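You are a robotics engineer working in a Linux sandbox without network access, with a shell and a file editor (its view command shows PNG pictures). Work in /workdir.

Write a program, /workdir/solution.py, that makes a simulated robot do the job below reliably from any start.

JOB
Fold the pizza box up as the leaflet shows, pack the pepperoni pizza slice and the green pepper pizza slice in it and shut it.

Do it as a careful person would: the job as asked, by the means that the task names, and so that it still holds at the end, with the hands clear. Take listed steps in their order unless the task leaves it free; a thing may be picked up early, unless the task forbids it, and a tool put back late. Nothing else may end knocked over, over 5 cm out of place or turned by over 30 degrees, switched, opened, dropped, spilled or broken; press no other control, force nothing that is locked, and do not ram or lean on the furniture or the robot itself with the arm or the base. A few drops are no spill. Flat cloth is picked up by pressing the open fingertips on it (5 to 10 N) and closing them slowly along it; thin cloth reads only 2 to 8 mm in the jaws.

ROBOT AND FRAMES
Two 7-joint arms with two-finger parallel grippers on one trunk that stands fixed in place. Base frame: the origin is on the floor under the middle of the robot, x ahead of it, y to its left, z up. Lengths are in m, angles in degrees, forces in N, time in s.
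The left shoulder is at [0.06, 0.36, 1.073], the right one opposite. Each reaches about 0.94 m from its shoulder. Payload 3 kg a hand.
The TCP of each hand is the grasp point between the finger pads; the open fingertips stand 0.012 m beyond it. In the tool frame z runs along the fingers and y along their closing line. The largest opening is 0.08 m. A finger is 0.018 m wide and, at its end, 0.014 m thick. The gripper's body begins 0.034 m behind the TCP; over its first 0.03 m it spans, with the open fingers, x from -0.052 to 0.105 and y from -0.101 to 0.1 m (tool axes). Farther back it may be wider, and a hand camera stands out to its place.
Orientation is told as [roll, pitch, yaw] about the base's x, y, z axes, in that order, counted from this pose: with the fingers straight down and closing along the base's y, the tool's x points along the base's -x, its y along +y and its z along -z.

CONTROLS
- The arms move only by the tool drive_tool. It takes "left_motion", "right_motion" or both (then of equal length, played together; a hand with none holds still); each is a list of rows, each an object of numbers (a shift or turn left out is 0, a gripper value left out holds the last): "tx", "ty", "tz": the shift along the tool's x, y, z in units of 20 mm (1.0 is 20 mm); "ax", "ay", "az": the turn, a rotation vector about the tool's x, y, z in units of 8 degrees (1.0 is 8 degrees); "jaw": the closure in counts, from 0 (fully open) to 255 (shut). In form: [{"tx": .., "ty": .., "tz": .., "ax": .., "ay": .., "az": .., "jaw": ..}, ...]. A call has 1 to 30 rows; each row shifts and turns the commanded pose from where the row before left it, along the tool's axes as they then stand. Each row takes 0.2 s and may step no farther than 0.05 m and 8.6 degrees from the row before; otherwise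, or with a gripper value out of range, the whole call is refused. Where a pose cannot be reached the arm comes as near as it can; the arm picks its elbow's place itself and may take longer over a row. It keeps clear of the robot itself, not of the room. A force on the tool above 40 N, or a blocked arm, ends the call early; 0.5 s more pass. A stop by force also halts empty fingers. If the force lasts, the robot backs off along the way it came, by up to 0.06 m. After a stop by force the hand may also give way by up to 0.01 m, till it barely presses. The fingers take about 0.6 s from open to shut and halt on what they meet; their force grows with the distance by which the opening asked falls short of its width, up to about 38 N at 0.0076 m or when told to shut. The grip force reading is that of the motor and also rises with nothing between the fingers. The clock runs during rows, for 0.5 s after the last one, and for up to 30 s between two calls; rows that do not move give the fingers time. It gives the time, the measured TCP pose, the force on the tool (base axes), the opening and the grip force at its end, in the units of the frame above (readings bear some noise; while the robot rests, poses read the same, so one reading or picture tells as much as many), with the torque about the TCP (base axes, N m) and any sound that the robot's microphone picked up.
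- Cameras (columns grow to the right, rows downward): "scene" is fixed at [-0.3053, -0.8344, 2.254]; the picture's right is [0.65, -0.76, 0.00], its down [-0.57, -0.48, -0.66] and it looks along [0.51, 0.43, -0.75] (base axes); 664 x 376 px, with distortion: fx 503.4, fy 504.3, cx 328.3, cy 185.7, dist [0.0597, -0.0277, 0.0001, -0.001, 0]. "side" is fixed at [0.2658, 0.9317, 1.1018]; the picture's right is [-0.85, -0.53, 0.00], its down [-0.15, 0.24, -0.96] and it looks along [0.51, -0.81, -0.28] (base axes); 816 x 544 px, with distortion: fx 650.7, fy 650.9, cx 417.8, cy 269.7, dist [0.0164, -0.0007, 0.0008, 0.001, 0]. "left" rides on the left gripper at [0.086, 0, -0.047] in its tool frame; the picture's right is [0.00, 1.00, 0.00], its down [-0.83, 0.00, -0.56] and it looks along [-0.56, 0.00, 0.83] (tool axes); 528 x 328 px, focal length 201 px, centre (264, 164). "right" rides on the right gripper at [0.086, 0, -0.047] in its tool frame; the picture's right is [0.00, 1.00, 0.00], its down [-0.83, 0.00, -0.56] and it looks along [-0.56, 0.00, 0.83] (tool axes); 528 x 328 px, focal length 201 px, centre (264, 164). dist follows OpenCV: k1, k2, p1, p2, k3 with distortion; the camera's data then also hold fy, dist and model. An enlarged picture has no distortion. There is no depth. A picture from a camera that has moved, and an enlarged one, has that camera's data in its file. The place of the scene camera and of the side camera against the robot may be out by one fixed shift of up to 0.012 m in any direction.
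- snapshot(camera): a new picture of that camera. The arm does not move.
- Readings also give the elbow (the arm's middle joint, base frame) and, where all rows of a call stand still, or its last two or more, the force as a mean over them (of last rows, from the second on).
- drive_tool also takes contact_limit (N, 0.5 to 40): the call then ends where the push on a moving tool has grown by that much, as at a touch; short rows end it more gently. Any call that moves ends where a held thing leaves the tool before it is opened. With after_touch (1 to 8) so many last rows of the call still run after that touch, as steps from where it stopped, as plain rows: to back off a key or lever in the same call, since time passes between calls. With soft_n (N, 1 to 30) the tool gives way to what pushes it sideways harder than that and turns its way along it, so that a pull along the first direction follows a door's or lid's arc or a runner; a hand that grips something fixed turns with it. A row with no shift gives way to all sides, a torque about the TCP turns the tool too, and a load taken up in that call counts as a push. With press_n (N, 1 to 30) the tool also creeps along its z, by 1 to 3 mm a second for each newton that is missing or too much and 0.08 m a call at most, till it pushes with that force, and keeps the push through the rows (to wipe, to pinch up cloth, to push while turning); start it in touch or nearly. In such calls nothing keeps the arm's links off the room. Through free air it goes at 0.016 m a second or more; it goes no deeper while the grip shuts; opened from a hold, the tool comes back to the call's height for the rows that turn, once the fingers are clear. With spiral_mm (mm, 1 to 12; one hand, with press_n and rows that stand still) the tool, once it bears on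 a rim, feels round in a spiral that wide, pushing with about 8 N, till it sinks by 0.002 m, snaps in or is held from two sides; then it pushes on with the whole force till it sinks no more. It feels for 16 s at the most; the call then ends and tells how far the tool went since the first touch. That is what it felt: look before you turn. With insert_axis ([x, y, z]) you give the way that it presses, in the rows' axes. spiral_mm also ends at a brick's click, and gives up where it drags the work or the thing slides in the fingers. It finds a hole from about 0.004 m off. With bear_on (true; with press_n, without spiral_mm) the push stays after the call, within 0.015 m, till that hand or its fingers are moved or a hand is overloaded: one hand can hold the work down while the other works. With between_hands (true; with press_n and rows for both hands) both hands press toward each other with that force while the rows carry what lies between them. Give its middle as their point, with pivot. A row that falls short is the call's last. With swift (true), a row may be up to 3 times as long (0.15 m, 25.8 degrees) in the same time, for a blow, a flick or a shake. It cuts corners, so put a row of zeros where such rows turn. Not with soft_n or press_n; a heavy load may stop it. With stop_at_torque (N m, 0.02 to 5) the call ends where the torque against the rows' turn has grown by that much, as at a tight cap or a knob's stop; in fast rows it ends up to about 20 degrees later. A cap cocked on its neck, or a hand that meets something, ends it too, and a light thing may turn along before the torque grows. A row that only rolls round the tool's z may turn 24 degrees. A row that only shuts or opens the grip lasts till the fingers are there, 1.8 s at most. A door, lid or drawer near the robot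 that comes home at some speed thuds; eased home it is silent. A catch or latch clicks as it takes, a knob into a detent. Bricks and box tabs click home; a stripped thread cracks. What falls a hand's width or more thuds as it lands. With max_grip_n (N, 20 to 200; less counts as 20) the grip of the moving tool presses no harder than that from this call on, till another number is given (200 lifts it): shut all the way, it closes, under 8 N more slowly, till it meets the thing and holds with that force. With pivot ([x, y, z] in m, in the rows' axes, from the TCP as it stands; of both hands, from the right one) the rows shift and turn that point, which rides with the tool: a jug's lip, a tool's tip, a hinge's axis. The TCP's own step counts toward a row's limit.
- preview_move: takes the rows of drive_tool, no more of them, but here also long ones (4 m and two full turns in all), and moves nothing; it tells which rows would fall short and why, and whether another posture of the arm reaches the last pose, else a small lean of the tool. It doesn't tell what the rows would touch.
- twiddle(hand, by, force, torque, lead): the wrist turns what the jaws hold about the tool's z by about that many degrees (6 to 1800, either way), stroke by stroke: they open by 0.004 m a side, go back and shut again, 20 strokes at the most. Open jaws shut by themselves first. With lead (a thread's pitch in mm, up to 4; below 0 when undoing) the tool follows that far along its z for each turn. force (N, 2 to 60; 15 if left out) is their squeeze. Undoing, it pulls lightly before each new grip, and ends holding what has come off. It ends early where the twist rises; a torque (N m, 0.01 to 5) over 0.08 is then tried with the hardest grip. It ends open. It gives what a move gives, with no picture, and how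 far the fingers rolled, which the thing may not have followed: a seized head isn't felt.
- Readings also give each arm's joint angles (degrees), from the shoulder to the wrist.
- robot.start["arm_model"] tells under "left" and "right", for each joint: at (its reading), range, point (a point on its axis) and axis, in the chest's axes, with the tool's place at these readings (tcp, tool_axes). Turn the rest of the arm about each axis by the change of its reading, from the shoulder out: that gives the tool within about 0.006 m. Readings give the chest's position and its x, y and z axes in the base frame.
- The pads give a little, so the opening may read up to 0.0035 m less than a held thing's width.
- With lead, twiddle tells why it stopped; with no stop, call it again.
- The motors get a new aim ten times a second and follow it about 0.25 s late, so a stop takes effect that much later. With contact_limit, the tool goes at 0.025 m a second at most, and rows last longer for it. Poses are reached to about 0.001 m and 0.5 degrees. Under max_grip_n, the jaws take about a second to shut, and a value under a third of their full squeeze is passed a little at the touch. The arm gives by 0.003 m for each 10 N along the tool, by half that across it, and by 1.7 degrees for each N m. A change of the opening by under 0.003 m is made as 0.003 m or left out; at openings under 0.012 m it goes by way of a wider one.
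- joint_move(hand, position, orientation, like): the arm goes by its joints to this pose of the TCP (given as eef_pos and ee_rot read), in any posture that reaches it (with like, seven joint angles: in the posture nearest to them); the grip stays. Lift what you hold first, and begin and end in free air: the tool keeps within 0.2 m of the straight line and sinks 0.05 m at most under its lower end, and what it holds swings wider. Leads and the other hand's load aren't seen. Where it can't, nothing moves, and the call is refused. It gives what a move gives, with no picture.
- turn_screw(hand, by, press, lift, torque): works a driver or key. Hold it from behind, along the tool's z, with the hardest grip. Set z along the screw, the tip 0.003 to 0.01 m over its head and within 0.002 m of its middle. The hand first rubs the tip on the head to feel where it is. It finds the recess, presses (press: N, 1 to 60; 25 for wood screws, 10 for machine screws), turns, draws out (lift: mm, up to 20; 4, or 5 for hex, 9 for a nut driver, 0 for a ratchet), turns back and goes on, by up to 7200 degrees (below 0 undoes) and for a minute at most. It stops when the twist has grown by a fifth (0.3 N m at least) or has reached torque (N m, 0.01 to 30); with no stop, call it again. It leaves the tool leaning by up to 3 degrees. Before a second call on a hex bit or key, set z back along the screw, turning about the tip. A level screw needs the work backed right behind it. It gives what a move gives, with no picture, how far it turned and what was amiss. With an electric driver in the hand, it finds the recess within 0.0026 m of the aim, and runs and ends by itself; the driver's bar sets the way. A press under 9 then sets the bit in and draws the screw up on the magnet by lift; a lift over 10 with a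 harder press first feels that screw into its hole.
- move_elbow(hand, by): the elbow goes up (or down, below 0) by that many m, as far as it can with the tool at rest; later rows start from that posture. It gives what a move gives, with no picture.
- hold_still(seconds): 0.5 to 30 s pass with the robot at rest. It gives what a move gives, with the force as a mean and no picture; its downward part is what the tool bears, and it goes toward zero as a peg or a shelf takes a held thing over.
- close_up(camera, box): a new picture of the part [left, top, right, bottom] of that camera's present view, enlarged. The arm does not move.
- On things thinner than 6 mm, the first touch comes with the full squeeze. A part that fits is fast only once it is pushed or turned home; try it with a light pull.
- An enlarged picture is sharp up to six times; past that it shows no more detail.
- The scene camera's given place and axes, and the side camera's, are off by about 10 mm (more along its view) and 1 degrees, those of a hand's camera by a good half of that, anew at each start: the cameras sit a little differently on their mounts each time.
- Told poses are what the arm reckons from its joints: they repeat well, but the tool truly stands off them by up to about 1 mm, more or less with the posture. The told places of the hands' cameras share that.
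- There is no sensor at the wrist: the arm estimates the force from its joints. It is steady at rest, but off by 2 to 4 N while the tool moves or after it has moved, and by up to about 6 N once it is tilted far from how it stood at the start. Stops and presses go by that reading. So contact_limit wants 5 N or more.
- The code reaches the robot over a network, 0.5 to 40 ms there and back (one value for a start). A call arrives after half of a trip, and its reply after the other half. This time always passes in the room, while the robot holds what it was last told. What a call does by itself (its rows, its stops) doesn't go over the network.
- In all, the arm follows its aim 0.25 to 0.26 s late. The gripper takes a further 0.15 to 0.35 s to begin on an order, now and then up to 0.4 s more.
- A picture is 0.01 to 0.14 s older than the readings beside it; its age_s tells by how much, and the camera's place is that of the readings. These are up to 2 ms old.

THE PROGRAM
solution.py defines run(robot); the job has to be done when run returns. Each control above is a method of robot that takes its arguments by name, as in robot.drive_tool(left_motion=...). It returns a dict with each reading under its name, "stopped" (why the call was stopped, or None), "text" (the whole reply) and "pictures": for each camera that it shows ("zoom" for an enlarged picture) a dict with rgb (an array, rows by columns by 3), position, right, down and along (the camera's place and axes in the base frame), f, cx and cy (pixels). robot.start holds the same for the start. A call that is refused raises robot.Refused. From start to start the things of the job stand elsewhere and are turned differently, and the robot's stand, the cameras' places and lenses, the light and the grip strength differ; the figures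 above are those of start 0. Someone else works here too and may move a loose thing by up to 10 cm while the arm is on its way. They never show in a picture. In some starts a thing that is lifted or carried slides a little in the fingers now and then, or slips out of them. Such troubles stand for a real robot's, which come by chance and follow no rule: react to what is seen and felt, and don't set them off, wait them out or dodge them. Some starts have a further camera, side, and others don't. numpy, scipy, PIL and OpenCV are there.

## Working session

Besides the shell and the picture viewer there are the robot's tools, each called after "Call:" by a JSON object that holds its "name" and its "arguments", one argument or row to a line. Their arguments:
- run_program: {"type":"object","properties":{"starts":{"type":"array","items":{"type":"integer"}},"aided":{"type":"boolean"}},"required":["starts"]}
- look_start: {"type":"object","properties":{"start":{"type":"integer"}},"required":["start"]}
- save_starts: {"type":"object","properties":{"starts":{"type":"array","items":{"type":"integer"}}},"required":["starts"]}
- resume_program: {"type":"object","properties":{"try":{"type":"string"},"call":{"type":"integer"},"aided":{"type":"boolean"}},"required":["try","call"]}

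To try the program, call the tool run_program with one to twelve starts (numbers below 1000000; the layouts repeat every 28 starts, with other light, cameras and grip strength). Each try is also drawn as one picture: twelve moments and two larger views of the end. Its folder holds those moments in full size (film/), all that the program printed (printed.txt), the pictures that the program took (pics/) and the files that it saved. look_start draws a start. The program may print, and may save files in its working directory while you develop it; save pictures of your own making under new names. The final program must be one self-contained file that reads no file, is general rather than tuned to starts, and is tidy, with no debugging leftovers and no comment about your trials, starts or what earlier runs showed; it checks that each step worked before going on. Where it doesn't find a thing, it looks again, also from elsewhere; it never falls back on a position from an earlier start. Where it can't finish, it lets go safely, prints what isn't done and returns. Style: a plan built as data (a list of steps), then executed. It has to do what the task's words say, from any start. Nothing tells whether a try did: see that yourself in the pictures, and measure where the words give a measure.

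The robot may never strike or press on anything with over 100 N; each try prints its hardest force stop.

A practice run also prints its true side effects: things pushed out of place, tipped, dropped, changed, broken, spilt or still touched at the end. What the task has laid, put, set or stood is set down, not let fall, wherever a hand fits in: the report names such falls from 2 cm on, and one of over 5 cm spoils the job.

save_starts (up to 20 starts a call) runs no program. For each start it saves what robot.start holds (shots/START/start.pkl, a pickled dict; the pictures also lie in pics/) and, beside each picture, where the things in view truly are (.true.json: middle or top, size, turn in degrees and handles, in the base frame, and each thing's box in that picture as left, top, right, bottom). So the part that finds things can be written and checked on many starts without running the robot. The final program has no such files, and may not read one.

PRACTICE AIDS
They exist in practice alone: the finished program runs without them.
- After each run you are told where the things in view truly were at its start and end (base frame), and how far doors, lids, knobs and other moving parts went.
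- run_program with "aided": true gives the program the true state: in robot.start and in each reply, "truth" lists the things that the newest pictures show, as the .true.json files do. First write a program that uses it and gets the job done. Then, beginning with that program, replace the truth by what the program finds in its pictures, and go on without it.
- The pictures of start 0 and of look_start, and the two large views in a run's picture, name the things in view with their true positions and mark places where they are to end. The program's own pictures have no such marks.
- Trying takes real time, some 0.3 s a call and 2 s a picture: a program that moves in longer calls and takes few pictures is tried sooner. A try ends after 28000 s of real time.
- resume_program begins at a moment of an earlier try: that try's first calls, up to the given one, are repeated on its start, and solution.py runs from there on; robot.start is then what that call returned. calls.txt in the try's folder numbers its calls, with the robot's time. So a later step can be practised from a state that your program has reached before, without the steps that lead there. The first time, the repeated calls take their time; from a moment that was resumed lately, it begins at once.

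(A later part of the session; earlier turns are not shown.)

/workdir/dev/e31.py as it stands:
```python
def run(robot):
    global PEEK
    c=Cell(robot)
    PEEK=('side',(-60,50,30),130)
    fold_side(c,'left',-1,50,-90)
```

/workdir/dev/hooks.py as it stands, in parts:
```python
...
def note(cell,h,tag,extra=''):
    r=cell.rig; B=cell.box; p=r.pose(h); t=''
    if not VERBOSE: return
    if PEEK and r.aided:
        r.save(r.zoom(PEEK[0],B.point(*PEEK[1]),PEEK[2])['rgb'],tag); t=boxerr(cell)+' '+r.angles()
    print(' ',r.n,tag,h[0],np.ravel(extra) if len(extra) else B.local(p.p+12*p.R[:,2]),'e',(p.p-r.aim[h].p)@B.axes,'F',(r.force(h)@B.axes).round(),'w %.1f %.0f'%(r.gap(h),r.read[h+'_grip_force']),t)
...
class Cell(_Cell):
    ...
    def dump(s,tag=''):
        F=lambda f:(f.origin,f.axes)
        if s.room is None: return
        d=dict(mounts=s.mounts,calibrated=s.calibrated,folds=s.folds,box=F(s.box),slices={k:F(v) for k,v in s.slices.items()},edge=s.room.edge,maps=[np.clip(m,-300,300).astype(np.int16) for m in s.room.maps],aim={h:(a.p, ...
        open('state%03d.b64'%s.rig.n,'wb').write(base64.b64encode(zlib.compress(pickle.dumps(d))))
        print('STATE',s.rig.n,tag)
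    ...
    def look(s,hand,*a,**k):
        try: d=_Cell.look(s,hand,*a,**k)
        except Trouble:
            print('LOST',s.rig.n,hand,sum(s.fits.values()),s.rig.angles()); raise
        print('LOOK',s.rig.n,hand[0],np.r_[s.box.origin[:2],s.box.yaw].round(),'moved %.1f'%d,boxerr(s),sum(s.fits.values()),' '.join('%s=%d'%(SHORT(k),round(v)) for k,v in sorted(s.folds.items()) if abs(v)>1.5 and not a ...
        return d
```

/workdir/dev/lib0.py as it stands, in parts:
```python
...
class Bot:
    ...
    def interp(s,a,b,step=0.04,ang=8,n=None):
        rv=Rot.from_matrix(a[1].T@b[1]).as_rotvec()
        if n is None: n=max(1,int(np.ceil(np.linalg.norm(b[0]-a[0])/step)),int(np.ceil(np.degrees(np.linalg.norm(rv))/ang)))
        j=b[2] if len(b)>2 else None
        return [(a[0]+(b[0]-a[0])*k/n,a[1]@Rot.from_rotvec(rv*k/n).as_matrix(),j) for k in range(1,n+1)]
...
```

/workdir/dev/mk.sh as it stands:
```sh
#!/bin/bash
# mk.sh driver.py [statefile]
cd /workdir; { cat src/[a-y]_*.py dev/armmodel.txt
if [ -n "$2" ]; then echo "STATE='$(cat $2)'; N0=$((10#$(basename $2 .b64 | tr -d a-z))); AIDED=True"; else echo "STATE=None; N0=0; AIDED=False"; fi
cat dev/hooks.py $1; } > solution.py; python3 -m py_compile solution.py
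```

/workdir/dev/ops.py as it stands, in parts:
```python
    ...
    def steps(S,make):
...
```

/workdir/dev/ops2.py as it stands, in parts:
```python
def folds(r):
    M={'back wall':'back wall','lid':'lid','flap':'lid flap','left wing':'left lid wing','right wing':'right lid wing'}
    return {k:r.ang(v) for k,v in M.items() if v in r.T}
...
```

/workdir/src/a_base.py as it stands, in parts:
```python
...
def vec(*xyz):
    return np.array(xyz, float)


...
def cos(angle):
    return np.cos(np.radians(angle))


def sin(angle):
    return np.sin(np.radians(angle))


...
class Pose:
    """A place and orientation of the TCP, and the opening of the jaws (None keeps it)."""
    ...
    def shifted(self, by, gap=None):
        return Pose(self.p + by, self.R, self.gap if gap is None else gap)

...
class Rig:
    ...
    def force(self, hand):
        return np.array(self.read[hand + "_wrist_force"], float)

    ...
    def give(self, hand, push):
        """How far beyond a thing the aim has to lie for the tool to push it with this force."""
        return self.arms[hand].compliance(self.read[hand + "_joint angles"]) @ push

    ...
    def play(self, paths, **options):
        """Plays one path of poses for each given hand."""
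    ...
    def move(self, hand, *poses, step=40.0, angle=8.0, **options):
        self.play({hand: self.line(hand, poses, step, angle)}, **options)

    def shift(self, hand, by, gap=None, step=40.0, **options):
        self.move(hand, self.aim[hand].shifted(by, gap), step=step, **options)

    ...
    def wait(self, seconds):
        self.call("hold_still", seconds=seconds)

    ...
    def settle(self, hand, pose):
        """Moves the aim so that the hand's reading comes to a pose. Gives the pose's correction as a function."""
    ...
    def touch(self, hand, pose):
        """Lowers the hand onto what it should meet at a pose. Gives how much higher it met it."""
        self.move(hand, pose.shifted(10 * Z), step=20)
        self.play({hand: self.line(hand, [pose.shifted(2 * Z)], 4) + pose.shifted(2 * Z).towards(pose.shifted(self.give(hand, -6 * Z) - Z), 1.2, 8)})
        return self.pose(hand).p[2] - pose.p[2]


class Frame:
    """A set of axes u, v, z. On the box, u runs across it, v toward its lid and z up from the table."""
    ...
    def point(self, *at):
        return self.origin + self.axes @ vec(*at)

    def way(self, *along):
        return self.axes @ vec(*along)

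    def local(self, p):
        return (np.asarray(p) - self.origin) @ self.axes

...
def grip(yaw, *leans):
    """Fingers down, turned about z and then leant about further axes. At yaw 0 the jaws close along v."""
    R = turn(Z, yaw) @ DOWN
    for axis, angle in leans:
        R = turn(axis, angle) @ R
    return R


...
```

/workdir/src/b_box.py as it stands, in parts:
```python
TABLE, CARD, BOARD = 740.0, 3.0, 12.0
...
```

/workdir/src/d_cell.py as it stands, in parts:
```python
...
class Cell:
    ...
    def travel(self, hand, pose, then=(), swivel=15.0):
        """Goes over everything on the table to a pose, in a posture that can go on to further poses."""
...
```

```bash
cd /workdir; cat dev/ops.py; cat runs/065_start1/log.txt
```

```text
DEBUG=False
def touch(r,h,pose,hover=10):
    r.move(h,pose.shifted(Z*hover)); r.move(h,pose.shifted(Z*2.5),step=4)
    r.move(h,pose.shifted(r.give(h,-6*Z)-Z),step=1.2)
    return pose.shifted(Z*(r.pose(h).p[2]-pose.p[2]))
def hold(r,h,B,at,R,gap,N,high=90):
    sp=lowest(R,gap)
    r.travel(h,B.pose((*at[:2],high),R,sp,gap))
    p=touch(r,h,B.pose(at,R,sp))
    r.move(h,p.shifted(r.give(h,-N*Z)),step=2); return p
def letgo(r,h,hp,up=80):
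    r.move(h,hp.shifted(Z*2),step=4); r.shift(h,Z*up)
def lift_side(r,B,s,hp,K='left',F='right',N=11,v=10,top=60,lean=15):
    R=grip(-90,(V,s*1),(U,-lean)); sp=(9,-s*24,12); gap=20
    r.travel(K,B.pose((s*146,v,60),R,sp,gap))
    p=touch(r,K,B.pose((s*144,v,0),R,sp)); z=B.local(p.p+p.R@sp)[2]
    r.move(K,B.pose((s*141,v,z+0.1),R,sp),step=2)
    r.settle(K,B.pose((s*141,v,z+0.1),R,sp)); r.st(K,'near')
    off=r.aim[K].p-r.pose(K).p
    def at(th,n,t=0):
        d=B.way(s*cos(th),0,sin(th)); nn=B.way(-s*sin(th),0,cos(th))
        return B.pose((s*(91.5+48*cos(th)),v,z+0.1+48*sin(th)-max(0,th-35)*0.1),R,sp).shifted(off+r.give(K,-n*d+t*nn))
    r.play({K:r.line(K,[at(0,N,-1)],1),F:r.aim[F].towards(hp.shifted(r.give(F,-22*Z+B.way(s*N*0.4,0,0))),0.4,8)}); r.st(K,'push')
    r.play({K:[at(2,N,2),at(6,N,4),at(12,N,5),at(20,N,5),at(28,N,5),at(36,N*.9,5)]+[at(a,8,5) for a in range(44,top+1,8)]}); r.st(K,'lift')
    r.look("up")
    r.play({K:[at(a,0,0) for a in range(top-8,top//2-5,-8)]})
    r.shift(K,B.way(s*15,0,0)); r.shift(K,B.way(0,0,50))
def side_pose(B,s,th,v,R,sp,rad=38):
    if th<90: P=(91.5+48*cos(th)+1.5*sin(th),max(1,1.5+48*sin(th)-11))
    else:
        rr=37+(rad-37)*min(1,(th-90)/30); P=(91.5+rr*cos(th)+1.5*sin(th),1.5+rr*sin(th)-1.5*cos(th))
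    return B.pose((s*P[0],v,P[1]),R,sp)
def fold_side(r,B,s,a0,top,K='left',v=65,lean=0,wait=0,first=True,extra=0):
    R=grip(-90,(U,-lean)); sp=(0,-s*24,12)
    at=lambda th,t: side_pose(B,s,th,v,R,sp).shifted(r.give(K,t*B.way(-s*sin(th),0,cos(th))))
    if first:
        p=at(a0,0).shifted(B.way(s*6,0,0))
        r.travel(K,p.shifted(Z*50,20)); r.move(K,p,step=15)
    r.play({K:r.line(K,[at(a,6+(extra*max(0,a-127)/33)) for a in np.linspace(a0+5,top,int((top-a0)/7))],8)}); r.st(K,'fold')
    if wait: r.call('hold_still',seconds=wait)
    r.look('over')
    r.play({K:r.line(K,[at(a,0) for a in np.linspace(top-5,top/2-12,10)],8)})
    r.look('rest')


TIP=np.array([(x,y,0) for x in(-9,9) for y in(-14,14)],float)
def ear_pose(B,s,e,beta,R,alpha=84,rad=36,z=13):
    up=vec(s*cos(alpha),0,sin(alpha)); inw=vec(-s*sin(alpha),0,cos(alpha))
    along=e*V*cos(beta)+inw*sin(beta); n=-e*V*sin(beta)+inw*cos(beta)
    P=vec(s*91.5,e*93.2,1.5)+up*(z-1.5)+rad*along-(1.5+((TIP@R.T)@n).max())*n
    P[2]=z+rad*along[2]
    return B.pose(P,R),B.way(*n)
def fold_ear(r,B,h,s,e,top=145,wait=8,b0=-20,alpha=84):
    R=grip(0 if s<0 else 180,(U,-e*17),(V,s*7))
    at=lambda b,t=0:(lambda p,n:p.shifted(r.give(h,t*n)))(*ear_pose(B,s,e,b,R,alpha))
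    p=at(b0); r.travel(h,p.shifted(Z*55,0)); r.move(h,p,step=15)
    r.play({h:r.line(h,[at(b,1.2) for b in np.linspace(b0+8,top,18)],10)}); r.st(h,'ear')
    if wait: r.call('hold_still',seconds=wait)
    r.look('earover')
    r.play({h:r.line(h,[at(b) for b in np.linspace(top-8,top/2-5,7)],12)})
    r.shift(h,Z*55); r.look('earrest')
def lift_front(r,B,F,u=0,N=7,L=102.5,top=80):
    R=grip(180,(U,-1)); gap=20; sp=(0,-24,12)
    r.travel(F,B.pose((u,-102.5-L,60),R,sp,gap))
    p=touch(r,F,B.pose((u,-101.5-L,0),R,sp)); z=B.local(p.p+p.R@sp)[2]
    r.move(F,B.pose((u,-98-L,z+0.1),R,sp),step=2)
    r.settle(F,B.pose((u,-98-L,z+0.1),R,sp)); r.st(F,'near')
    off=r.aim[F].p-r.pose(F).p
    def at(th,n,t=0):
        d=B.way(0,-cos(th),sin(th)); nn=B.way(0,sin(th),cos(th))
        l=L-min(0.17*th,5)
        return B.pose((u,-96.5-l*cos(th)-1.5*sin(th),z+0.1+l*sin(th)-np.clip((th-35)*0.3,0,10)),R,sp).shifted(off+r.give(F,-n*d+t*nn))
    r.move(F,at(0,N,-1),step=1); r.st(F,'push')
    r.play({F:[at(a,N,min(a,2.5)) for a in np.arange(0.5,20,1.3)]+[at(a,N*min(1,(100-a)/60),2.5) for a in range(22,top+1,4)]}); r.st(F,'lift')
    r.call('hold_still',seconds=5)
    r.look('up')
    r.play({F:[at(a,0,0) for a in range(top-7,top//2-8,-8)]})
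    r.shift(F,B.way(0,-15,30)); r.look('rest')
def pinch_side(r,B,K,v=70):
    R=grip(-90,(U,-15))
    r.travel(K,B.pose((-88,v,100),R,gap=40)); r.move(K,B.pose((-89,v,28),R),step=15)
    r.move(K,B.pose((-91.5,v,28),R,gap=0)); r.call('hold_still',seconds=1); r.st(K,'pinch')
    r.shift(K,r.give(K,-12*Z),step=2); r.st(K,'press')
def roll_front(r,B,F,u=-45,g=56,lean=15,a0=38):
    R=grip(180,(U,lean)); toe=vec(0,-g/2-14,12); heel=vec(0,-g/2,12); mid=(toe+heel)/2
    def on(H,d,n,rad,t=0):
        h=max((R@(c-mid))@n for c in(toe,heel))
        return B.pose(H+rad*d-(1.5+h)*n,R,mid).shifted(r.give(F,t*B.way(*n)))
    up=lambda th,t=0: on(vec(u,-96.5,1.5),vec(0,-cos(th),sin(th)),vec(0,sin(th),cos(th)),90,t)
    over=lambda f,t=0: on(vec(u,-96.5-7*f/90,49.5),vec(0,sin(f),cos(f)),vec(0,cos(f),-sin(f)),41,t)
    p=up(a0); r.travel(F,p.shifted(B.way(0,-10,30),g)); r.move(F,p,step=15)
    r.move(F,*[up(a,2) for a in range(a0+6,91,8)],*[over(f,5) for f in range(8,91,8)],step=10); r.st(F,'over'); r.look('over',(0,-90,40),110,('side',))
    def jaws(hv,hz,ov,l):
        gap=(hv-ov)/cos(l); return B.pose((u,hv,hz),grip(180,(U,l)),(0,-gap/2,12),gap).shifted(r.give(F,-4*Z))
    S=[(-68,52,-68-g*cos(lean),lean),(-72,42,-112,12),(-63,38,-101,10),(-65,28,-99,6),(-73,22,-99,3),(-81,20,-99,0)]
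    for a,b in zip(S,S[1:]):
        a,b=vec(*a),vec(*b); n=max(2,int(round(abs((a[0]-a[2])-(b[0]-b[2]))/4)))
        P=[]
        for k in range(1,n+1):
            gap=jaws(*(a+(b-a)*k/n)).gap
            for j in (2,1,0):
                p=jaws(*(a+(b-a)*(k-j/3)/n)); p.gap=gap; P.append(p)
        r.play({F:P}); r.st(F,'s'); r.look('s',(0,-90,40),110,('side',))
    r.shift(F,0*Z,0); r.call('hold_still',seconds=1); r.st(F,'shut'); r.look('shut',(0,-90,40),110,('side',))
def front(r,B,F,u=-50,N=10,L=104.5):
    RR=lambda l: grip(180,(U,l)); toe=lambda g: vec(0,-g/2-14,12); sp=toe(20); R=RR(-1)
    r.travel(F,B.pose((u,-102.5-L,60),R,sp,20))
    p=touch(r,F,B.pose((u,-101.5-L,0),R,sp)); z=B.local(p.p+p.R@sp)[2]
    r.move(F,B.pose((u,-98-L,z+0.1),R,sp),step=2)
    r.settle(F,B.pose((u,-98-L,z+0.1),R,sp)); r.st(F,'near')
    off=r.aim[F].p-r.pose(F).p
    def at(th,n,t=0):
        d=B.way(0,-cos(th),sin(th)); nn=B.way(0,sin(th),cos(th)); l=L-min(0.12*th,1.5)-np.clip((th-45)*0.4,0,12)
        return B.pose((u,-96.5-l*cos(th)-1.5*sin(th),z+0.1+l*sin(th)),RR(np.clip((th-6)*1.2,-1,22)),sp).shifted(off+r.give(F,-n*d+t*nn))
    r.move(F,at(0,0,-3),at(0,N+3,-3),step=1); r.st(F,'push')
    flat=lambda *a: Pose(at(*a).p+at(*a).R@sp-at(0,0).R@sp,at(0,0).R)
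    r.play({F:[flat(a,N+3,min(a,2.5)) for a in np.arange(0.5,22,1.3)]+[flat(22,N+3,2.5)]*8}); r.st(F,'stroke'); r.look('stroke')
    r.play({F:[flat(a,n,0) for a,n in((18,8),(14,6),(10,3),(7,-2),(4,-4),(0,-3))]}); r.look('back')
    r.move(F,at(0,-2,-3),at(0,N,-3),step=1); r.st(F,'push')
    r.play({F:[at(a,N,min(a,2.5)) for a in np.arange(0.5,20,1.3)]+[at(a,N*np.clip((70-a)/50,0,1),2.5) for a in range(22,47,4)]}); r.st(F,'lift'); r.look('l45',(0,-90,40),110,('side',))
    r.play({F:[at(a,N*np.clip((70-a)/50,0,1),2.5) for a in range(50,91,4)]}); r.st(F,'up'); r.look('l90',(0,-90,40),110,('side',))
    def steps(S,make):
        P=[]
        for a,b in zip(S,S[1:]):
            a,b=vec(*a),vec(*b); n=max(1,int(round(abs(make(*a).gap-make(*b).gap)/4)),int(np.linalg.norm(make(*a).p-make(*b).p)/12))
            for k in range(1,n+1):
                gap=make(*(a+(b-a)*k/n)).gap
                for j in (2,1,0):
                    p=make(*(a+(b-a)*(k-j/3)/n)); p.gap=gap; P.append(p)
        return P
    tp=lambda v,z,g,l: B.pose((u,v,z),RR(l),toe(g),g)
    r.play({F:steps([(-97,93,20,22),(-78,88,40,30),(-61,76,58,38)],tp)}); r.st(F,'over'); r.look('over',(0,-90,40),110,('side',))
    def jaws(ov,oz,g,l): return B.pose((u,ov,oz),RR(l),(0,g/2,12),g)
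    S=[(-118,32,58,38),(-98,38,42,38),(-98,38,42,18),(-98,37,42,0),(-98.5,28,38,0),(-99,20,30,0),(-99,13,22,0),(-99,11,16,0)]
    for a,b in zip(S,S[1:]):
        r.play({F:r.line(F,steps([a,b],jaws),10,4)}); r.st(F,'s'); r.look('s',(0,-90,40),110,('side',))
    r.shift(F,0*Z,0); r.call('hold_still',seconds=1); r.st(F,'shut'); r.look('shut',(0,-90,40),110,('side',))
    for l in(6,12,0):
        p=jaws(-98.5,12,14,l); p.gap=None
        r.move(F,p,angle=2); r.st(F,l); r.look('rock',(0,-90,40),110,('side',))
def fold_panel(r,B,h,H,o,L,R,sp,gap,top,wait,N=11,hp=None,F='right',FN=25,key=None):
    H=vec(*H); o=vec(*o)
    P=lambda a,z: B.pose(H+o*a+Z*z,R,sp)
    p=P(L+6,60); p.gap=gap; r.travel(h,p)
    p=touch(r,h,P(L+4.5,0)); z=B.local(p.p+p.R@sp)[2]
    r.move(h,P(L+1.5,z+0.1),step=2); r.settle(h,P(L+1.5,z+0.1)); r.st(h,'near')
    off=r.aim[h].p-r.pose(h).p
    def at(th,n,t=0):
        d=B.way(*(o*cos(th)+Z*sin(th))); nn=B.way(*(Z*cos(th)-o*sin(th))); rr=0.8*L
        if th<90: q=P(L*cos(th)+1.5*sin(th)*(th>55),z+0.1+min(L*sin(th),rr))
        else: q=P(rr*cos(th)+1.5*sin(th),z+1.5+rr*sin(th)-1.5*cos(th))
        return q.shifted(off+r.give(h,-n*d+t*nn))
    paths={h:r.line(h,[at(0,0,-2),at(0,N,-2)],1)}
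    if hp: paths[F]=r.aim[F].towards(hp.shifted(r.give(F,-FN*Z+B.way(*o)*N*0.4)),0.6,8)
    r.play(paths); r.st(h,'push')
    r.play({h:[at(a,N,min(a,5)) for a in (1,2,4,6,9,12,16,20,24,28,32,36,40,45,50)]}); r.st(h,'lift'); r.look('l50',(0,230,20))
    if key and r.ang(key)<35: raise SystemExit
    r.play({h:[at(a,N*np.clip((80-a)/30,0,1),6) for a in np.linspace(56,top,int((top-56)/6))]}); r.st(h,'over')
    r.call('hold_still',seconds=wait); r.look('over',(0,230,20))
    r.play({h:r.line(h,[at(a,0,0) for a in np.linspace(top-5,top*0.6-18,10)],8)})
    r.shift(h,B.way(*(o*4+Z*50))); r.look('rest',(0,230,20))
class Crimp:
    """One finger bears on the card inside a crease while the other folds the panel outside it."""
    def __init__(c,r,B,h,H,o,yaw,key):
        c.r,c.B,c.h,c.H,c.o,c.key=r,B,h,vec(*H),vec(*o),key; c.R0=grip(yaw); c.sy=np.sign(c.R0[:,1]@c.o); c.axis=np.cross(c.o,Z); c.off=0*Z; c.dR=np.eye(3)
    def pose(c,x,z,gap):
        a=min(np.degrees(np.arcsin((z-2.5)/gap)),np.degrees(np.arcsin((z-0.9)/(gap+13.6))))
        return c.B.pose(c.H+c.o*x+Z*z,turn(c.axis,a)@c.R0,(0,c.sy*gap/2,12))
    def seat(c,x,z,P):
        r,h=c.r,c.h; c.P=P
        want=c.pose(x,z,80)
        r.move(h,want.shifted(Z*20,80)); p=touch(r,h,want,8)
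        tilt=turn(c.B.way(*c.axis),1.7*P*0.03)
        r.move(h,Pose(p.p+r.give(h,-P*Z),tilt@p.R),step=2)
        now=r.pose(h); c.dR=r.aim[h].R@now.R.T
        r.move(h,Pose(r.aim[h].p+(want.p-now.p)*(1,1,0),c.dR@want.R))
        c.st('seat')
        c.off=r.aim[h].p-want.p; c.dR=r.aim[h].R@want.R.T; c.at=(x,z,80); c.ask=80
    def now(c):
        r,h=c.r,c.h; p=r.pose(h); g=r.gap(h); L=lambda y:(lambda q:np.array([(q-c.H)@c.o,q[2]]))(c.B.local(p.p+p.R@vec(0,c.sy*y,12)))
        return L(g/2),L(-g/2),g
    def st(c,tag):
        r,h=c.r,c.h; t,q,g=c.now()
        r.zoom('scene',c.B.point(*c.H),120); r.true()
        print('  ',r.n,tag,'toe',t,'heel',q,'F',np.array([r.force(h)@c.B.way(*c.o),r.force(h)[2]]),'T %.2f'%(np.array(r.read[h+'_torque'])@c.B.way(*c.axis)),'ask %.1f w %.1f %.1f'%(r.aim[h].gap or 0,g,r.read[h+'_grip_force']),r.ang(c.key),c.B.local(r.B.origin)[:2])
    def go(c,x,z,short,tag='',n=3):
        r,h=c.r,c.h; heel=c.now()[1]
        g=np.hypot(x-heel[0],z-heel[1]); c.ask=min(c.ask,g-short); P=[]
        c.off=c.off+r.give(h,-Z*np.clip(c.P-r.force(h)[2],-6,6)*0.5)
        for k in range(1,n+1):
            p=c.pose(*(vec(*c.at)+(vec(x,z,g)-c.at)*k/n)); P.append(Pose(p.p+c.off,c.dR@p.R,c.ask))
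        c.at=(x,z,g); ok=r.play({h:P}); c.st(tag); return ok
    def leave(c):
        r,h=c.r,c.h; p=r.pose(h); r.move(h,p.shifted(Z*1.5),step=3)
def crimp(r,B,h,H,o,yaw,L,top,wait,key,P=24,where=(0,230,20),G=11):
    c=Crimp(r,B,h,H,o,yaw,key)
    r.travel(h,c.pose(L+3,0,80).shifted(Z*70))
    c.seat(L+2.5,0,14); short=1
    c.go(L,0,short,'grab'); c.P=P; c.off=c.off+r.give(h,-6*Z)
    for t in (2,3,6,12,17,22,27,32,37,42,47,52,57):
        N=r.read[h+'_grip_force']
        short=np.clip(short+np.clip((G-N)/3.5,-1.5,1.8),3.3,9)
        c.go(L*cos(t)-1.0,L*sin(t),short,'t%d'%t,n=2)
    r.call('hold_still',seconds=2)
    g=r.gap(h); p=c.pose(L*cos(30)+3,18,g+12); r.move(h,Pose(p.p+c.off,c.dR@p.R,g+12),step=4)
    c.leave(); r.shift(h,Z*10,80); c.B=B=r.look('mid',where,120); th0=r.ang(key)
    o=vec(*o); rr=0.72*L
    def at(t,push=0):
        if t<90: x,z=L*cos(t)+1.5*sin(t),min(5+max(0,L*(sin(t)-sin(th0))),rr+1.5)
        else: x,z=rr*cos(t)+1.5*sin(t),1.5+rr*sin(t)-1.5*cos(t)
        return B.pose(c.H+o*x+Z*z,c.R0,(0,c.sy*40,12)).shifted(r.give(h,push*B.way(*(Z*cos(t)-o*sin(t)))))
    r.move(h,at(th0).shifted(B.way(*o)*4+Z*8),at(th0).shifted(B.way(*o)*4),step=8)
    r.play({h:r.line(h,[at(t,6) for t in np.linspace(th0+4,top,int((top-th0)/6))],8)}); c.st('over')
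    r.call('hold_still',seconds=wait); r.look('over',where,120)
    r.play({h:r.line(h,[at(t) for t in np.linspace(top-5,0.6*top-18,10)],8)}); r.shift(h,Z*50); r.look('rest',where,120)
def raise_lid(r,B,K,N=5,top=93):
    R=grip(-90,(U,-12)); sp=vec(-9,0,12); L=232.7
    P=lambda v,z: B.pose((0,v,z),R,sp)
    r.move(K,P(96.5+L+6,60).shifted(0*Z,50),P(96.5+L+4,2),step=15); r.settle(K,P(96.5+L+4,1.2))
    def at(t,n):
        low=np.clip((t-8)*0.5,0,16); d=B.way(0,cos(t),sin(t))
        return P(96.5+L*cos(t)+1.5*sin(t)-low*0.21*(t<78),1.2+L*sin(t)-low).shifted(r.give(K,-n*d))
    r.move(K,at(0,N),step=1.5); r.st(K,'push')
    for a,b in((0,12),(12,30),(30,60),(60,top)):
        r.play({K:[at(t,N*np.clip((50-t)/25,0,1)) for t in np.linspace(a,b,13)[1:]]}); r.st(K,b); r.look('lid',(0,120,90),220)
def lid_pose(B,psi,R,sp,rad=168,back=0):
    d=vec(0,-sin(psi),cos(psi)); n=vec(0,cos(psi),sin(psi))
    return B.pose(vec(0,96.5,49.7)+rad*d+(1.5+back)*n,R,sp)
def pack(r,B,F,name,v,ask):
    r.zoom('scene',1000*np.array(r.T[name]['centre']) if name in r.T else vec(700,-300,760),200); t=r.T[name]
    S=Frame((*(1000*np.array(t['centre'][:2])),752),t['yaw']); yaw=min((-90,90),key=lambda y:abs(wrap(S.yaw+y-40)))
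    R=grip(yaw); r.travel(F,S.pose((0,0,70),R,gap=76)); r.move(F,S.pose((0,0,4),R),step=15); r.settle(F,S.pose((0,0,4),R))
    for g in ask:
        r.shift(F,0*Z,g); r.call('hold_still',seconds=0.6); r.st(F,'ask %.1f'%g,S)
    r.shift(F,Z*30,step=5); r.zoom('scene',r.pose(F).p,100); print(r.T[name]); r.call('hold_still',seconds=0.6); r.st(F,'up',S)
    r.shift(F,Z*70)
    R=grip(0 if abs(wrap(S.yaw+yaw))<90 else 180)
    r.move(F,B.pose((0,v,100),R),step=25,angle=6); r.move(F,B.pose((0,v,14),R),step=12); r.move(F,B.pose((0,v,7.3),R),step=3); r.st(F,'down')
    r.shift(F,0*Z,60); r.shift(F,Z*90,step=20); r.look('packed'); print(r.T[name])
def carry(r,h,pose,step,angle=6):
    for k in range(6):
        if r.move(h,pose,step=step,angle=angle): return
        r.st(h,'stopped')
        if 'held thing' not in r.read['stopped']: break
    raise SystemExit
def pack(r,B,F,name,v,ask):
    r.zoom('scene',vec(700,-300,760),200); t=r.T[name]
    S=Frame((*(1000*np.array(t['centre'][:2])),752),t['yaw']); yaw=min((-90,90),key=lambda y:abs(wrap(S.yaw+y-40)))
    R=grip(yaw); r.travel(F,S.pose((0,0,70),R,gap=76)); r.move(F,S.pose((0,0,4),R),step=15); r.settle(F,S.pose((0,0,4),R))
    for g in ask:
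        r.shift(F,0*Z,g); r.call('hold_still',seconds=0.6); r.st(F,'ask %.1f'%g,S)
    carry(r,F,S.pose((0,0,30),R),5); r.st(F,'up',S)
    carry(r,F,S.pose((0,0,100),R),15)
    R=grip(0 if abs(wrap(S.yaw+yaw))<90 else 180)
    carry(r,F,B.pose((0,v,100),R),25); carry(r,F,B.pose((0,v,14),R),12); carry(r,F,B.pose((0,v,7.6),R),3); r.st(F,'down')
    r.shift(F,0*Z,59); r.shift(F,Z*90,step=20); r.look('packed'); print(r.T[name])
def swing_lid(r,B,K,s=1,top=45,at=240):
    def P(t,gap=None):
        d=vec(0,cos(t),sin(t)); n=vec(0,-sin(t),cos(t))
        return B.pose(vec(s*87,96.5,1.5)+(at-96.5)*d+16*n,grip(-90,(U,t-20)),gap=gap)
    r.travel(K,P(0,36).shifted(Z*60)); r.move(K,P(0),step=15); r.move(K,P(0,0)); r.call('hold_still',seconds=1); r.st(K,'pinch')
    r.play({K:[P(t) for t in np.arange(3,top+1,3)]}); r.call('hold_still',seconds=4); r.look('swung',(0,150,60),200)
    r.play({K:[P(t) for t in np.linspace(top,top*0.45,5)]}); r.shift(K,0*Z,30); r.shift(K,-r.aim[K].R[:,2]*50); r.look('rest',(0,150,60),200)
def push_lid(r,B,K,t0,top=92):
    R=grip(-90,(U,-25)); sp=vec(-9,0,12); L=232.7
    def at(t,out=0):
        low=np.interp(t,(20,50,90),(20,22,12)); lean=np.interp(t,(20,60,90),(28,15,0))
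        return B.pose((0,96.5+L*cos(t)+1.5*sin(t)-low*np.tan(np.radians(lean))+out,1.5+L*sin(t)-low),grip(-90,(U,-lean)),sp)
    p=at(t0,14); p.gap=50; r.travel(K,p.shifted(B.way(0,40,70))); r.move(K,p,step=15)
    r.play({K:r.line(K,[at(t) for t in np.arange(t0,top+1,3)],15)}); r.st(K,'lid up'); r.look('up',(0,120,90),220)
def overfold(r,B,h,H,o,yaw,L,top,wait,key,where=(0,230,20)):
    c=Crimp(r,B,h,H,o,yaw,key); th0=r.ang(key)
    o=vec(*o); rr=0.72*L
    def at(t,push=0):
        if t<90: x,z=L*cos(t)+1.5*sin(t),min(5+max(0,L*(sin(t)-sin(20))),rr+1.5)
        else: x,z=rr*cos(t)+1.5*sin(t),1.5+rr*sin(t)-1.5*cos(t)
        return B.pose(c.H+o*x+Z*z,c.R0,(0,c.sy*40,12)).shifted(r.give(h,push*B.way(*(Z*cos(t)-o*sin(t)))))
    r.travel(h,at(th0).shifted(B.way(*o)*6+Z*50,80))
    r.move(h,at(th0).shifted(B.way(*o)*6),step=8)
    r.play({h:r.line(h,[at(t,6) for t in np.linspace(th0+4,top,int((top-th0)/6))],8)}); c.st('over')
    r.call('hold_still',seconds=wait); r.look('over',where,120)
    r.play({h:r.line(h,[at(t) for t in np.linspace(top-5,0.6*top-18,10)],8)}); r.shift(h,Z*50); r.look('rest',where,120)
def shut_lid(r,B,K,F):
    r.move(F,r.pose(F)); r.shift(F,0*Z,30); r.shift(F,Z*50); r.shift(F,B.way(0,-150,50))
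    R=grip(-90,(U,60))
    r.travel(F,B.pose((0,-130,70),R,gap=50)); r.move(F,B.pose((0,-103,24),R),step=10); r.st(F,'block')
    B=r.look('free',(0,30,90),200,('scene',))
    R=grip(-90); sp=vec(-9,0,12)
    rad=lambda p: np.interp(p,(0,45,90),(170,140,135))
    for a,b in((3,35),(35,45),(45,55),(55,65),(65,72),(72,78),(78,84),(84,90)):
        ok=r.move(K,*[lid_pose(B,p,R,sp,rad(p)) for p in np.linspace(a,b,6)],step=8); r.st(K,b); r.st(F,b); B=r.look('c%d'%b,(0,30,60),170,('scene',))
        if not ok or np.linalg.norm(r.force(K))>14: break
    r.call('hold_still',seconds=10); r.look('held',(0,30,60),170,('scene',))
    for k in range(3):
        r.shift(K,Z*12,step=3); r.look('free',(0,30,60),170,('scene',))
    r.shift(K,B.way(0,50,130)); r.call('hold_still',seconds=5);r.look('free',(0,30,60),170,('scene',))
LOOK 21 l [642.  86.  -3.] moved 1.8 err [ 0.3 -0.7  0.1] [124   2]  | 
  28 nudged l [ 48.    1.2 -45.9   4.8] e [-0.9  0.4  0.4] F [-4. -1.  4.] w 80.0 0 err [-0.5 -0.9 -0.1] 
  31 pressed l [ 47.9   1.2 -46.    3.8] e [ 3.9 -1.  11.9] F [ 1. -1. 25.] w 80.0 0 err [-0.5 -0.9 -0.1] 
  33 -2 80 76 l [ 48.2   0.9 -43.3   3.6] e [ 1.8 -0.9 10.5] F [-2. -1. 24.] w 77.6 4 err [-0.1 -0.9 -0.1] 
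  35 0 79 74 l [ 48.    1.  -43.2   3.4] e [ 1.3 -0.8  8.5] F [-4.  1. 20.] w 77.2 8 err [-0.1 -0.9 -0.1] 
  37 3 79 73 l [ 47.5   4.8 -43.7   3. ] e [ 1.7 -0.8  9.1] F [-4. -1. 19.] w 77.2 7 err [-0.5 -0.9 -0.1] Lside=4
  39 7 79 71 l [ 47.1   8.8 -43.4   2.5] e [ 1.5 -1.   9.6] F [-5. -1. 20.] w 76.8 12 err [-0.5 -0.9 -0.1] Lside=9
  41 10 78 70 l [ 45.7  13.2 -43.6   2.1] e [ 1.9 -1.1 10.1] F [-8.  1. 22.] w 76.0 13 err [-0.7 -0.9 -0.1] Lside=15
  43 13 77 69 l [ 44.4  17.8 -43.4   1.5] e [ 1.5 -1.   9.8] F [-6. -1. 21.] w 75.3 12 err [-0.7 -0.9 -0.1] Lside=20
  45 15 76 68 l [ 42.8  21.  -43.5   1.3] e [ 1.4 -0.9  9.9] F [-8. -0. 23.] w 74.5 12 err [-0.9 -0.9 -0.1] Lside=25
  47 18 75 67 l [ 40.2  25.1 -43.4   1.6] e [ 1.5 -1.  10.1] F [-8.  0. 22.] w 72.9 13 err [-1.7 -0.7 -0.1] Lside=30
  49 20 74 66 l [ 37.9  28.1 -42.9   1.6] e [ 1.4 -1.2 10.3] F [-11.  -0.  25.] w 71.0 10 err [-1.9 -0.8 -0.1] Lside=34
  52 -1 80 80 l [ 47.8   0.9 -45.7   3.5] e [ 3.3 -1.  10.2] F [ 1. -1. 22.] w 79.6 0 err [-4.9 -0.9 -0.1] Lside=14
  54 12 70 67 l [ 38.3  16.8 -44.6   2. ] e [ 0.9 -0.6  7.9] F [-7. -1. 18.] w 70.2 6 err [-4.1 -0.9 -0.1] Lside=34
STOP 55 drive_tool stopped in row 4 (left hand): the force on the tool passed its limit at 40 N (the readings are from after the stop); the commanded pose is now the measured one
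```

```bash
cd /workdir; cat dev/ops2.py
```

```text
def folds(r):
    M={'back wall':'back wall','lid':'lid','flap':'lid flap','left wing':'left lid wing','right wing':'right lid wing'}
    return {k:r.ang(v) for k,v in M.items() if v in r.T}
GRAB=lambda B,gap=None,z=28: B.pose((-91.5,-40,z),grip(90,(U,20)),gap=gap)
def grab_tray(r,B,F):
    r.travel(F,GRAB(B,30,110)); r.move(F,GRAB(B),step=15); r.shift(F,0*Z,0); r.call('hold_still',seconds=1); r.st(F,'pinch')
def press_tray(r,B,F,N=8):
    r.move(F,GRAB(B).shifted(r.give(F,-N*Z)),step=2); r.st(F,'press')
def move_tray(r,B,F,goal):
    n=int(max(abs(goal.yaw-B.yaw)/5,np.linalg.norm(goal.origin-B.origin)/15,1))+1
    ok=r.play({F:r.line(F,[GRAB(Frame(B.origin+(goal.origin-B.origin)*k/n,B.yaw+(goal.yaw-B.yaw)*k/n)).shifted(Z*0.5) for k in range(n+1)])}); r.st(F,'moved',goal)
def raise_lid(r,B,K,F):
    L=270.5; sp=vec(-9,0,12)
    def at(t,out=0):
        low=np.interp(t,(10,50,90),(26,24,18)); lean=np.interp(t,(20,60,90),(30,18,5))
        return B.pose((0,96.5+L*cos(t)+1.5*sin(t)-low*np.tan(np.radians(lean))+out,1.5+L*sin(t)-low),grip(-90,(U,-lean)),sp,50)
    r.travel(K,at(10,40).shifted(Z*60))
    r.play({F:[GRAB(B.turned(vec(0,-98,0),U,a)) for a in range(2,13,2)]}); r.st(F,'tilt'); r.look('tilt',(0,150,40),230,('side','scene')); print(r.T['lid flap']['centre'])
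    r.move(K,at(9,30),at(9),step=10)
    r.play({F:[GRAB(B.turned(vec(0,-98,0),U,a)) for a in range(10,-1,-2)]}); press_tray(r,B,F); r.look('under',(0,150,40),230)
    r.play({K:[at(t) for t in np.arange(10,96,3)]}); r.st(K,'up'); r.call('hold_still',seconds=8); r.look('up',(0,120,90),230)
    r.play({K:[at(t) for t in np.arange(90,42,-5)]}); r.move(K,at(45,40).shifted(Z*40)); r.look('rest',(0,120,90),230)
def pinch_fold(r,B,K,name,at,R,top,f):
    P=lambda a,gap=None: panel(B,name,{**f,name:a}).pose((*at,1.5),R,gap=gap)
    back=lambda p,d: p.shifted(-p.R[:,2]*d)
    r.travel(K,back(P(0,70),70)); r.move(K,P(0),step=15); r.move(K,P(0,0)); r.call('hold_still',seconds=0.8); r.st(K,'pinch')
    for a in (30,60,top):
        r.move(K,*[P(x) for x in np.linspace(a-30 if a<top else 60,a,7)[1:]]); r.st(K,a); r.st('right','')
    r.call('hold_still',seconds=8); r.look('over',(0,150,110),180)
    r.play({K:[P(a) for a in np.linspace(top,0.6*top,7)[1:]]}); r.shift(K,0*Z,30); r.move(K,back(r.aim[K],70),step=20); r.look('rest',(0,150,110),180)
def pack2(r,B,F,name,v,ask=(64,60,56.5,53)):
    r.zoom('scene',vec(700,-300,760),200); t=r.T[name]
    S=Frame((*(1000*np.array(t['centre'][:2])),752),t['yaw']); yaw=min((-90,90),key=lambda y:abs(wrap(S.yaw+y-40)))
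    R=grip(yaw); r.travel(F,S.pose((0,0,70),R,gap=76)); r.move(F,S.pose((0,0,4),R),step=15); r.settle(F,S.pose((0,0,4),R))
    for g in ask:
        r.shift(F,0*Z,g); r.call('hold_still',seconds=0.6)
    carry(r,F,S.pose((0,0,30),R),5); r.st(F,'up',S)
    carry(r,F,S.pose((0,0,100),R),15)
    R=grip(0)
    carry(r,F,B.pose((0,v-20,100),R),25); carry(r,F,B.pose((0,v,60),R),12); carry(r,F,B.pose((0,v,14),R),12); carry(r,F,B.pose((0,v,7.6),R),3); r.st(F,'down')
    r.shift(F,0*Z,59); r.shift(F,Z*50,step=20); r.shift(F,B.way(0,-30,50)); r.look('packed'); print(r.T[name])
def cup(B,s,f,out=0,lam=65,tilt=0,g=33,St=285,cam=1,depth=27):
    R=turn(V,-s*lam)@turn(U,tilt)@tool(Z,cam*V)
    sy=np.sign(R[0,1])*s
    return panel(B,'lid',f).pose((s*(88.5+out),St,depth),R,vec(0,sy*g/2,12),gap=g)
back=lambda p,d,gap=None: p.shifted(-p.R[:,2]*d,gap)
def grasp_panel(r,B,h,name,at,R,f,top):
    P=lambda a,gap=None: panel(B,name,{**f,name:a}).pose((*at,1.5),R,gap=gap)
    r.travel(h,back(P(0,70),60),then=[P(top/2),P(top)]); r.move(h,P(0),step=15); r.move(h,P(0,0)); r.call('hold_still',seconds=0.8); r.st(h,'pinch')
    return P
def bend(r,h,P,top,wait=8,rest=0.58,other=None):
    for a,b in ((0,30),(30,60),(60,top)):
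        r.move(h,*[P(x) for x in np.linspace(a,b,7)[1:]]); r.st(h,b)
        if other: r.st(other,'')
    r.call('hold_still',seconds=wait); r.look('over',(0,200,110),180)
    r.move(h,*[P(a) for a in np.linspace(top,rest*top,7)[1:]])
def release(r,h,d=60):
    r.shift(h,0*Z,30); r.move(h,back(r.aim[h],d),step=20)
def lid_at(psi):
    w=np.interp(psi,(0,97,115,125),(0,84,89,90)); return {'back wall':w,'lid':psi-w}
def tuck(r,B,psi0,end=152):
    S={'left':1,'right':-1}
    def at(h,psi,off=0):
        f=lid_at(psi); p=cup(B,S[h],f,out=np.interp(psi,(85,118),(15,-1.5))+off,lam=np.interp(psi,(37,130),(105,65)))
        return p
    for h in HANDS: r.travel(h,back(at(h,psi0,15),40),30)
    r.play({h:r.line(h,[at(h,psi0,15),at(h,psi0)],12) for h in HANDS}); r.look('c',(0,150,110),220,('scene',))
    for a,b in ((psi0,85),(85,118),(118,130),(130,140),(140,end)):
        r.play({h:[at(h,x) for x in np.linspace(a,b,int((b-a)/2.5)+2)[1:]] for h in HANDS}); r.st('left',b); r.st('right',b); r.look('c%d'%b,(0,50,110),200,('side','scene') if b>145 else ('scene',))
def cradle(B,s,psi,wing,rad=24,lam=97,tilt=15,St=283,cam=-1,extra=0):
    R=turn(V,-s*lam)@turn(U,tilt)@tool(Z,cam*-s*U*-1)
    n=vec(s*sin(wing),0,-cos(wing)); tips=np.array([(x,y,12) for x in(-9,9) for y in(-14,14)],float); spot=tips[np.argmin(tips@R.T@n)]
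    return panel(B,'lid',lid_at(psi)).pose(vec(s*(87+rad*cos(wing)+extra),St,1.5+rad*sin(wing))+1.5*n,R,spot,0)
def tuck(r,B,psi0,w0,end=152,top=91):
    S={'left':1,'right':-1}
    def at(h,psi):
        k=np.interp(psi,(80,112),(0,1))
        return cradle(B,S[h],psi,w0+(top-w0)*k,extra=-1.5*min(1,3*k),tilt=np.interp(psi,(37,150),(15,25)))
    for h in HANDS: r.travel(h,back(at(h,psi0),40),30,then=[at(h,90),at(h,150)])
    r.play({h:r.line(h,[at(h,psi0)],12) for h in HANDS}); r.look('c',(0,150,110),220,('scene',))
    for a,b in ((psi0,80),(80,95),(95,112),(112,130),(130,140),(140,end)):
        r.play({h:[at(h,x) for x in np.linspace(a,b,int((b-a)/2.5)+2)[1:]] for h in HANDS}); r.st('left',b); r.st('right',b); r.look('c%d'%b,(0,50,110),200,('side','scene') if b>145 else ('scene',))
def flap_pose(B,beta,phi,rad=21,u=10):
    R=grip(90,(U,12)); sp=vec(9*np.sign(R[1,0]),0,12)
    return panel(B,'flap',{'back wall':90,'lid':beta,'flap':phi}).pose((u,327.7+rad,0),panel(B,'flap',{'back wall':90,'lid':beta,'flap':phi}).axes.T@B.axes@R,sp,50)
BLOCK=lambda B,out=0,z=30: B.pose((-10,98+out,z),grip(90,(U,-20)),(9,0,12),70)
def finish(r,B,K,F,b0=60):
    r.travel(F,BLOCK(B,35,200)); r.look('a',(0,0,60),170,('scene',)); r.move(F,BLOCK(B,35,110),BLOCK(B,25),BLOCK(B,1),step=12); r.st(F,'block')
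    p=flap_pose(B,b0,60); r.travel(K,p.shifted(B.way(0,-15,110))); r.look('a',(0,0,60),170,('scene',)); r.move(K,p.shifted(B.way(0,-10,20))); r.move(K,p,step=10); r.look('f',(0,0,60),170,('side','scene'))
    def at(b,phi,N): return flap_pose(B,b,phi).shifted(r.give(K,B.way(0,N,0)))
    for seg in ([(b0,60,0),(b0+2,80,4),(b0+5,92,7),(b0+8,102,8)],[(b0+8,102,8),(76,103,8)],[(76,103,8),(82,100,8)]):
        r.move(K,*[at(*(vec(*a)+(vec(*b)-a)*k/4)) for a,b in zip(seg,seg[1:]) for k in range(1,5)],step=4); r.st(K,seg[-1]); r.st(F,''); r.look('f',(0,0,60),170,('side','scene'))
    r.shift(K,B.way(0,-14,3),step=4); r.look('f',(0,0,60),170,('scene',)); r.shift(K,Z*45)
    R=grip(90,(U,0)); r.move(K,B.pose((10,-65,95),R)); r.move(K,B.pose((10,-68,51),R).shifted(r.give(K,-8*Z)),step=3); r.st(K,'down'); r.st(F,''); r.look('down',(0,0,60),170,('side','scene'))
    r.shift(K,Z*15,step=3); r.shift(K,Z*80); r.look('up',(0,0,60),170,('scene',))
    r.shift(F,B.way(0,20,0),step=4); r.shift(F,Z*80); r.travel(K,Pose((450,520,1100),grip(0))); r.travel(F,Pose((450,-300,1050),grip(90)))
    r.look('free',(0,0,60),170,('side','scene')); r.call('hold_still',seconds=30); r.look('free',(0,0,60),170,('side','scene'))
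def astride(B,beta,g,reach,tau,cam=1,u=0):
    R=turn(U,tau)@tool(Z,cam*U); sy=np.sign(R[1,1])
    return panel(B,'lid',{'back wall':90,'lid':beta}).pose((u,327.7+reach,g*sin(tau)),R,(0,sy*g/2,12),g)
def finish(r,B,K,b0=60):
    A=lambda *a: astride(B,*a,cam=CAM)
    p=A(b0-4,80,22,20); r.travel(K,p.shifted(Z*110),then=[A(90,60,0,0)]); r.move(K,p,step=15)
    for seg in ([(b0-4,80,22,20),(66,80,21,20)],[(66,80,21,20),(68,50,-6.5,20)],[(68,50,-6.5,20),(76,50,-6.5,20)],[(76,50,-6.5,20),(82,50,-6.5,20)],[(82,50,-6.5,20),(83,60,4,12)],[(83,60,4,12),(88,60,0,0)]):
        r.move(K,*[A(*(vec(*a)+(vec(*b)-a)*k/6)) for a,b in zip(seg,seg[1:]) for k in range(1,7)],step=4); r.st(K,seg[-1]); r.look('f',(0,0,60),170,('side',))
    r.shift(K,Z*6); r.move(K,A(86,30,-22,0)); r.move(K,A(90,30,-22,0).shifted(r.give(K,-10*Z)),step=2); r.st(K,'down'); r.look('down',(0,0,60),170,('side',))
    r.call('hold_still',seconds=5)
    r.shift(K,Z*15,step=3); r.shift(K,Z*120); r.look('up',(0,0,60),170,('side',))
    r.call('hold_still',seconds=30); r.look('free',(0,0,60),170,('scene','side'))
CAM=1
BLOCK=lambda B,out=0,z=30: B.pose((0,98+out,z),grip(-90,(U,-35)),(-9,0,12),70)
```

```bash
cd /workdir; cat > src/e_side.py <<'EOF'


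SIDES = {-1: "left", 1: "right"}
HEEL = vec(-45.5, 1.8)


class Straddle:
    """The jaws across a side's crease: the inner finger, the heel, holds the base down while the outer one, the toe, folds."""

    def __init__(self, cell, hand, s, v, yaw):
        self.cell, self.rig, self.hand, self.s, self.v, self.yaw = cell, cell.rig, hand, s, v, yaw
        self.true, self.offset, self.last = None, 0 * Z, vec(-1.7, 80)

    def pose(self, tilt, gap=80.0):
        box = self.cell.box
        crease = Frame(box.point(self.s * 91.5, self.v, 0), box.yaw + 90 * (1 - self.s))
        lift = np.interp(tilt, (0, 5), (CARD - HEEL[1] - 14 * sin(min(tilt, 0)), 0))
        return crease.pose((HEEL[0], 0, HEEL[1] + lift), grip(self.yaw, (V, -tilt)), (0, np.sign(self.yaw) * (gap / 2 + 14), 12))

    def tips(self):
        """Where the toe's pad and the heel's outer corner are, outward from the crease and up."""
        pose, gap = self.rig.pose(self.hand), self.rig.gap(self.hand)
        tips = [self.cell.box.local(pose.p + pose.R @ vec(0, -np.sign(self.yaw) * y, 12)) for y in (gap / 2, -gap / 2 - 14)]
        return [vec(self.s * tip[0] - 91.5, tip[2]) for tip in tips]

    def seat(self, nudge, press):
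        """Comes down on the base; with a nudge, the toe first pushes the blank along so that it is sure to touch the edge."""
        cell, rig, hand = self.cell, self.rig, self.hand
        out = cell.box.way(self.s, 0, 0)
        rise = rig.touch(hand, self.pose(-1.1).shifted(5 * nudge * out))
        rig.shift(hand, rig.give(hand, 6 * Z) + 2 * Z, step=2)
        true = rig.settle(hand, self.pose(-2.7).shifted(5 * nudge * out + (rise + 1.5) * Z))
        if nudge:
            rig.shift(hand, -8.5 * out, step=2)
            cell.box = Frame(cell.box.origin + out * (self.tips()[0][0] - 48), cell.box.yaw)
        rig.move(hand, *(true(self.pose(-1.7)).shifted(rise * Z + rig.give(hand, -each * Z)) for each in (4, press)), step=1.5)
        self.true = rig.settle(hand, Pose(rig.pose(hand).p, self.pose(-1.7).R))
        self.offset, self.last = rig.pose(hand).p - self.pose(-1.7).p, vec(-1.7, 80)
        note(cell, hand, "pressed", self.tips())

    def go(self, steps, press):
        """Rolls over the heel through steps of tilt, expected opening and asked opening."""
        rig, hand, path = self.rig, self.hand, []
        self.offset = self.offset + rig.give(hand, Z * np.clip(rig.force(hand)[2] - press, -8, 8) * 0.7)
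        for tilt, gap, ask in steps:
            path += [self.true(self.pose(*(self.last + (vec(tilt, gap) - self.last) * k))).shifted(self.offset, ask) for k in (0.2, 0.8, 1)]
            self.last = vec(tilt, gap)
        rig.play({hand: path})
        note(self.cell, hand, "%.0f %.0f %.0f" % tuple(steps[-1]), self.tips())

    def leave(self, gap):
        rig, hand = self.rig, self.hand
        rig.move(hand, rig.pose(hand).shifted(4 * Z), step=3)
        rig.move(hand, self.pose(15, gap).shifted(12 * Z, gap), self.pose(0).shifted(110 * Z, 80), step=20)


def by_edge(angle, short):
    """Tilt, opening and asked opening with which the toe carries the side's edge along."""
    toe = vec(48 * cos(angle), 0.8 + 48 * sin(angle)) - HEEL
    tilt = np.degrees(np.arctan2(toe[1], toe[0])) - np.interp(angle, (0, 10), (1.1, 0))
    gap = min(np.linalg.norm(toe) - 14, 80)
    return tilt, gap, gap - short


def by_face(angle, short, heel=HEEL):
    """Tilt, opening and asked opening with which the toe bears on the side's outer face."""
    tilt = np.interp(angle, (30, 40, 50, 60, 75, 90, 143), (-1, 3, 7, 11, 16, 20, 26))
    face = np.outer(np.arange(0, 48.1, 0.25), (cos(angle), sin(angle))) + (1.5 * sin(angle), 1.5 - 1.5 * cos(angle)) - heel
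    across, up = face @ (cos(tilt), sin(tilt)), face @ (-sin(tilt), cos(tilt))
    gap = (across - 0.4 * np.maximum(up - 17, 0))[up > -1].max() - 14
    return tilt, gap, gap - short


def fold_side(cell, hand, s, v, yaw, over=143.0):
    rig, name, jaws = cell.rig, SIDES[s] + " side", Straddle(cell, hand, s, v, yaw)
    cell.travel(hand, jaws.pose(0).shifted(110 * Z, 80), [jaws.pose(26, 17)])
    cell.look(hand)
    if cell.folds.get(name, 0) < 23:
        jaws.seat(True, 22)
        short = 4.0
        for angle in (0, 3, 8, 14, 20, 26, 31, 36, 41, 46, 51, 55):
            jaws.go([by_edge(angle, short)], 22)
            short = np.clip(short + np.clip((11 - rig.read[hand + "_grip_force"]) / 4.5, -1.5, 1.8), 3.3, 8)
        rig.wait(6)
        jaws.go([by_edge(46, 0), by_edge(36, 0), (12, 80, 80)], 12)
        jaws.leave(80)
        cell.folds[name] = 27
        cell.look(hand, {name: 10.0})
        cell.dump()
    jaws.seat(False, 19)
    angles = np.arange(20, over + 0.1, 0.5)
    gaps = np.array([by_face(angle, 0)[1] for angle in angles])
    stages = [by_face(np.interp(-gap, -gaps, angles), 2.5) for gap in np.linspace(gaps[0], gaps[-1], 17)]
    for k in range(0, len(stages), 2):
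        jaws.go(stages[k:k + 2], 19)
    cell.folds[name] = over
    cell.look(hand, {name: 10.0})
    rig.wait(8)
    note(cell, hand, "held", jaws.tips())
    jaws.go([(tilt, gap, gap) for tilt, gap, _ in stages[-2:-9:-1]], 14)
    jaws.leave(66)
    cell.folds[name] = 0.59 * over
    cell.look(hand, {name: 15.0})
EOF
dev/mk.sh dev/e31.py runs/064_start1/state019.b64
```

```text
(no output)
```

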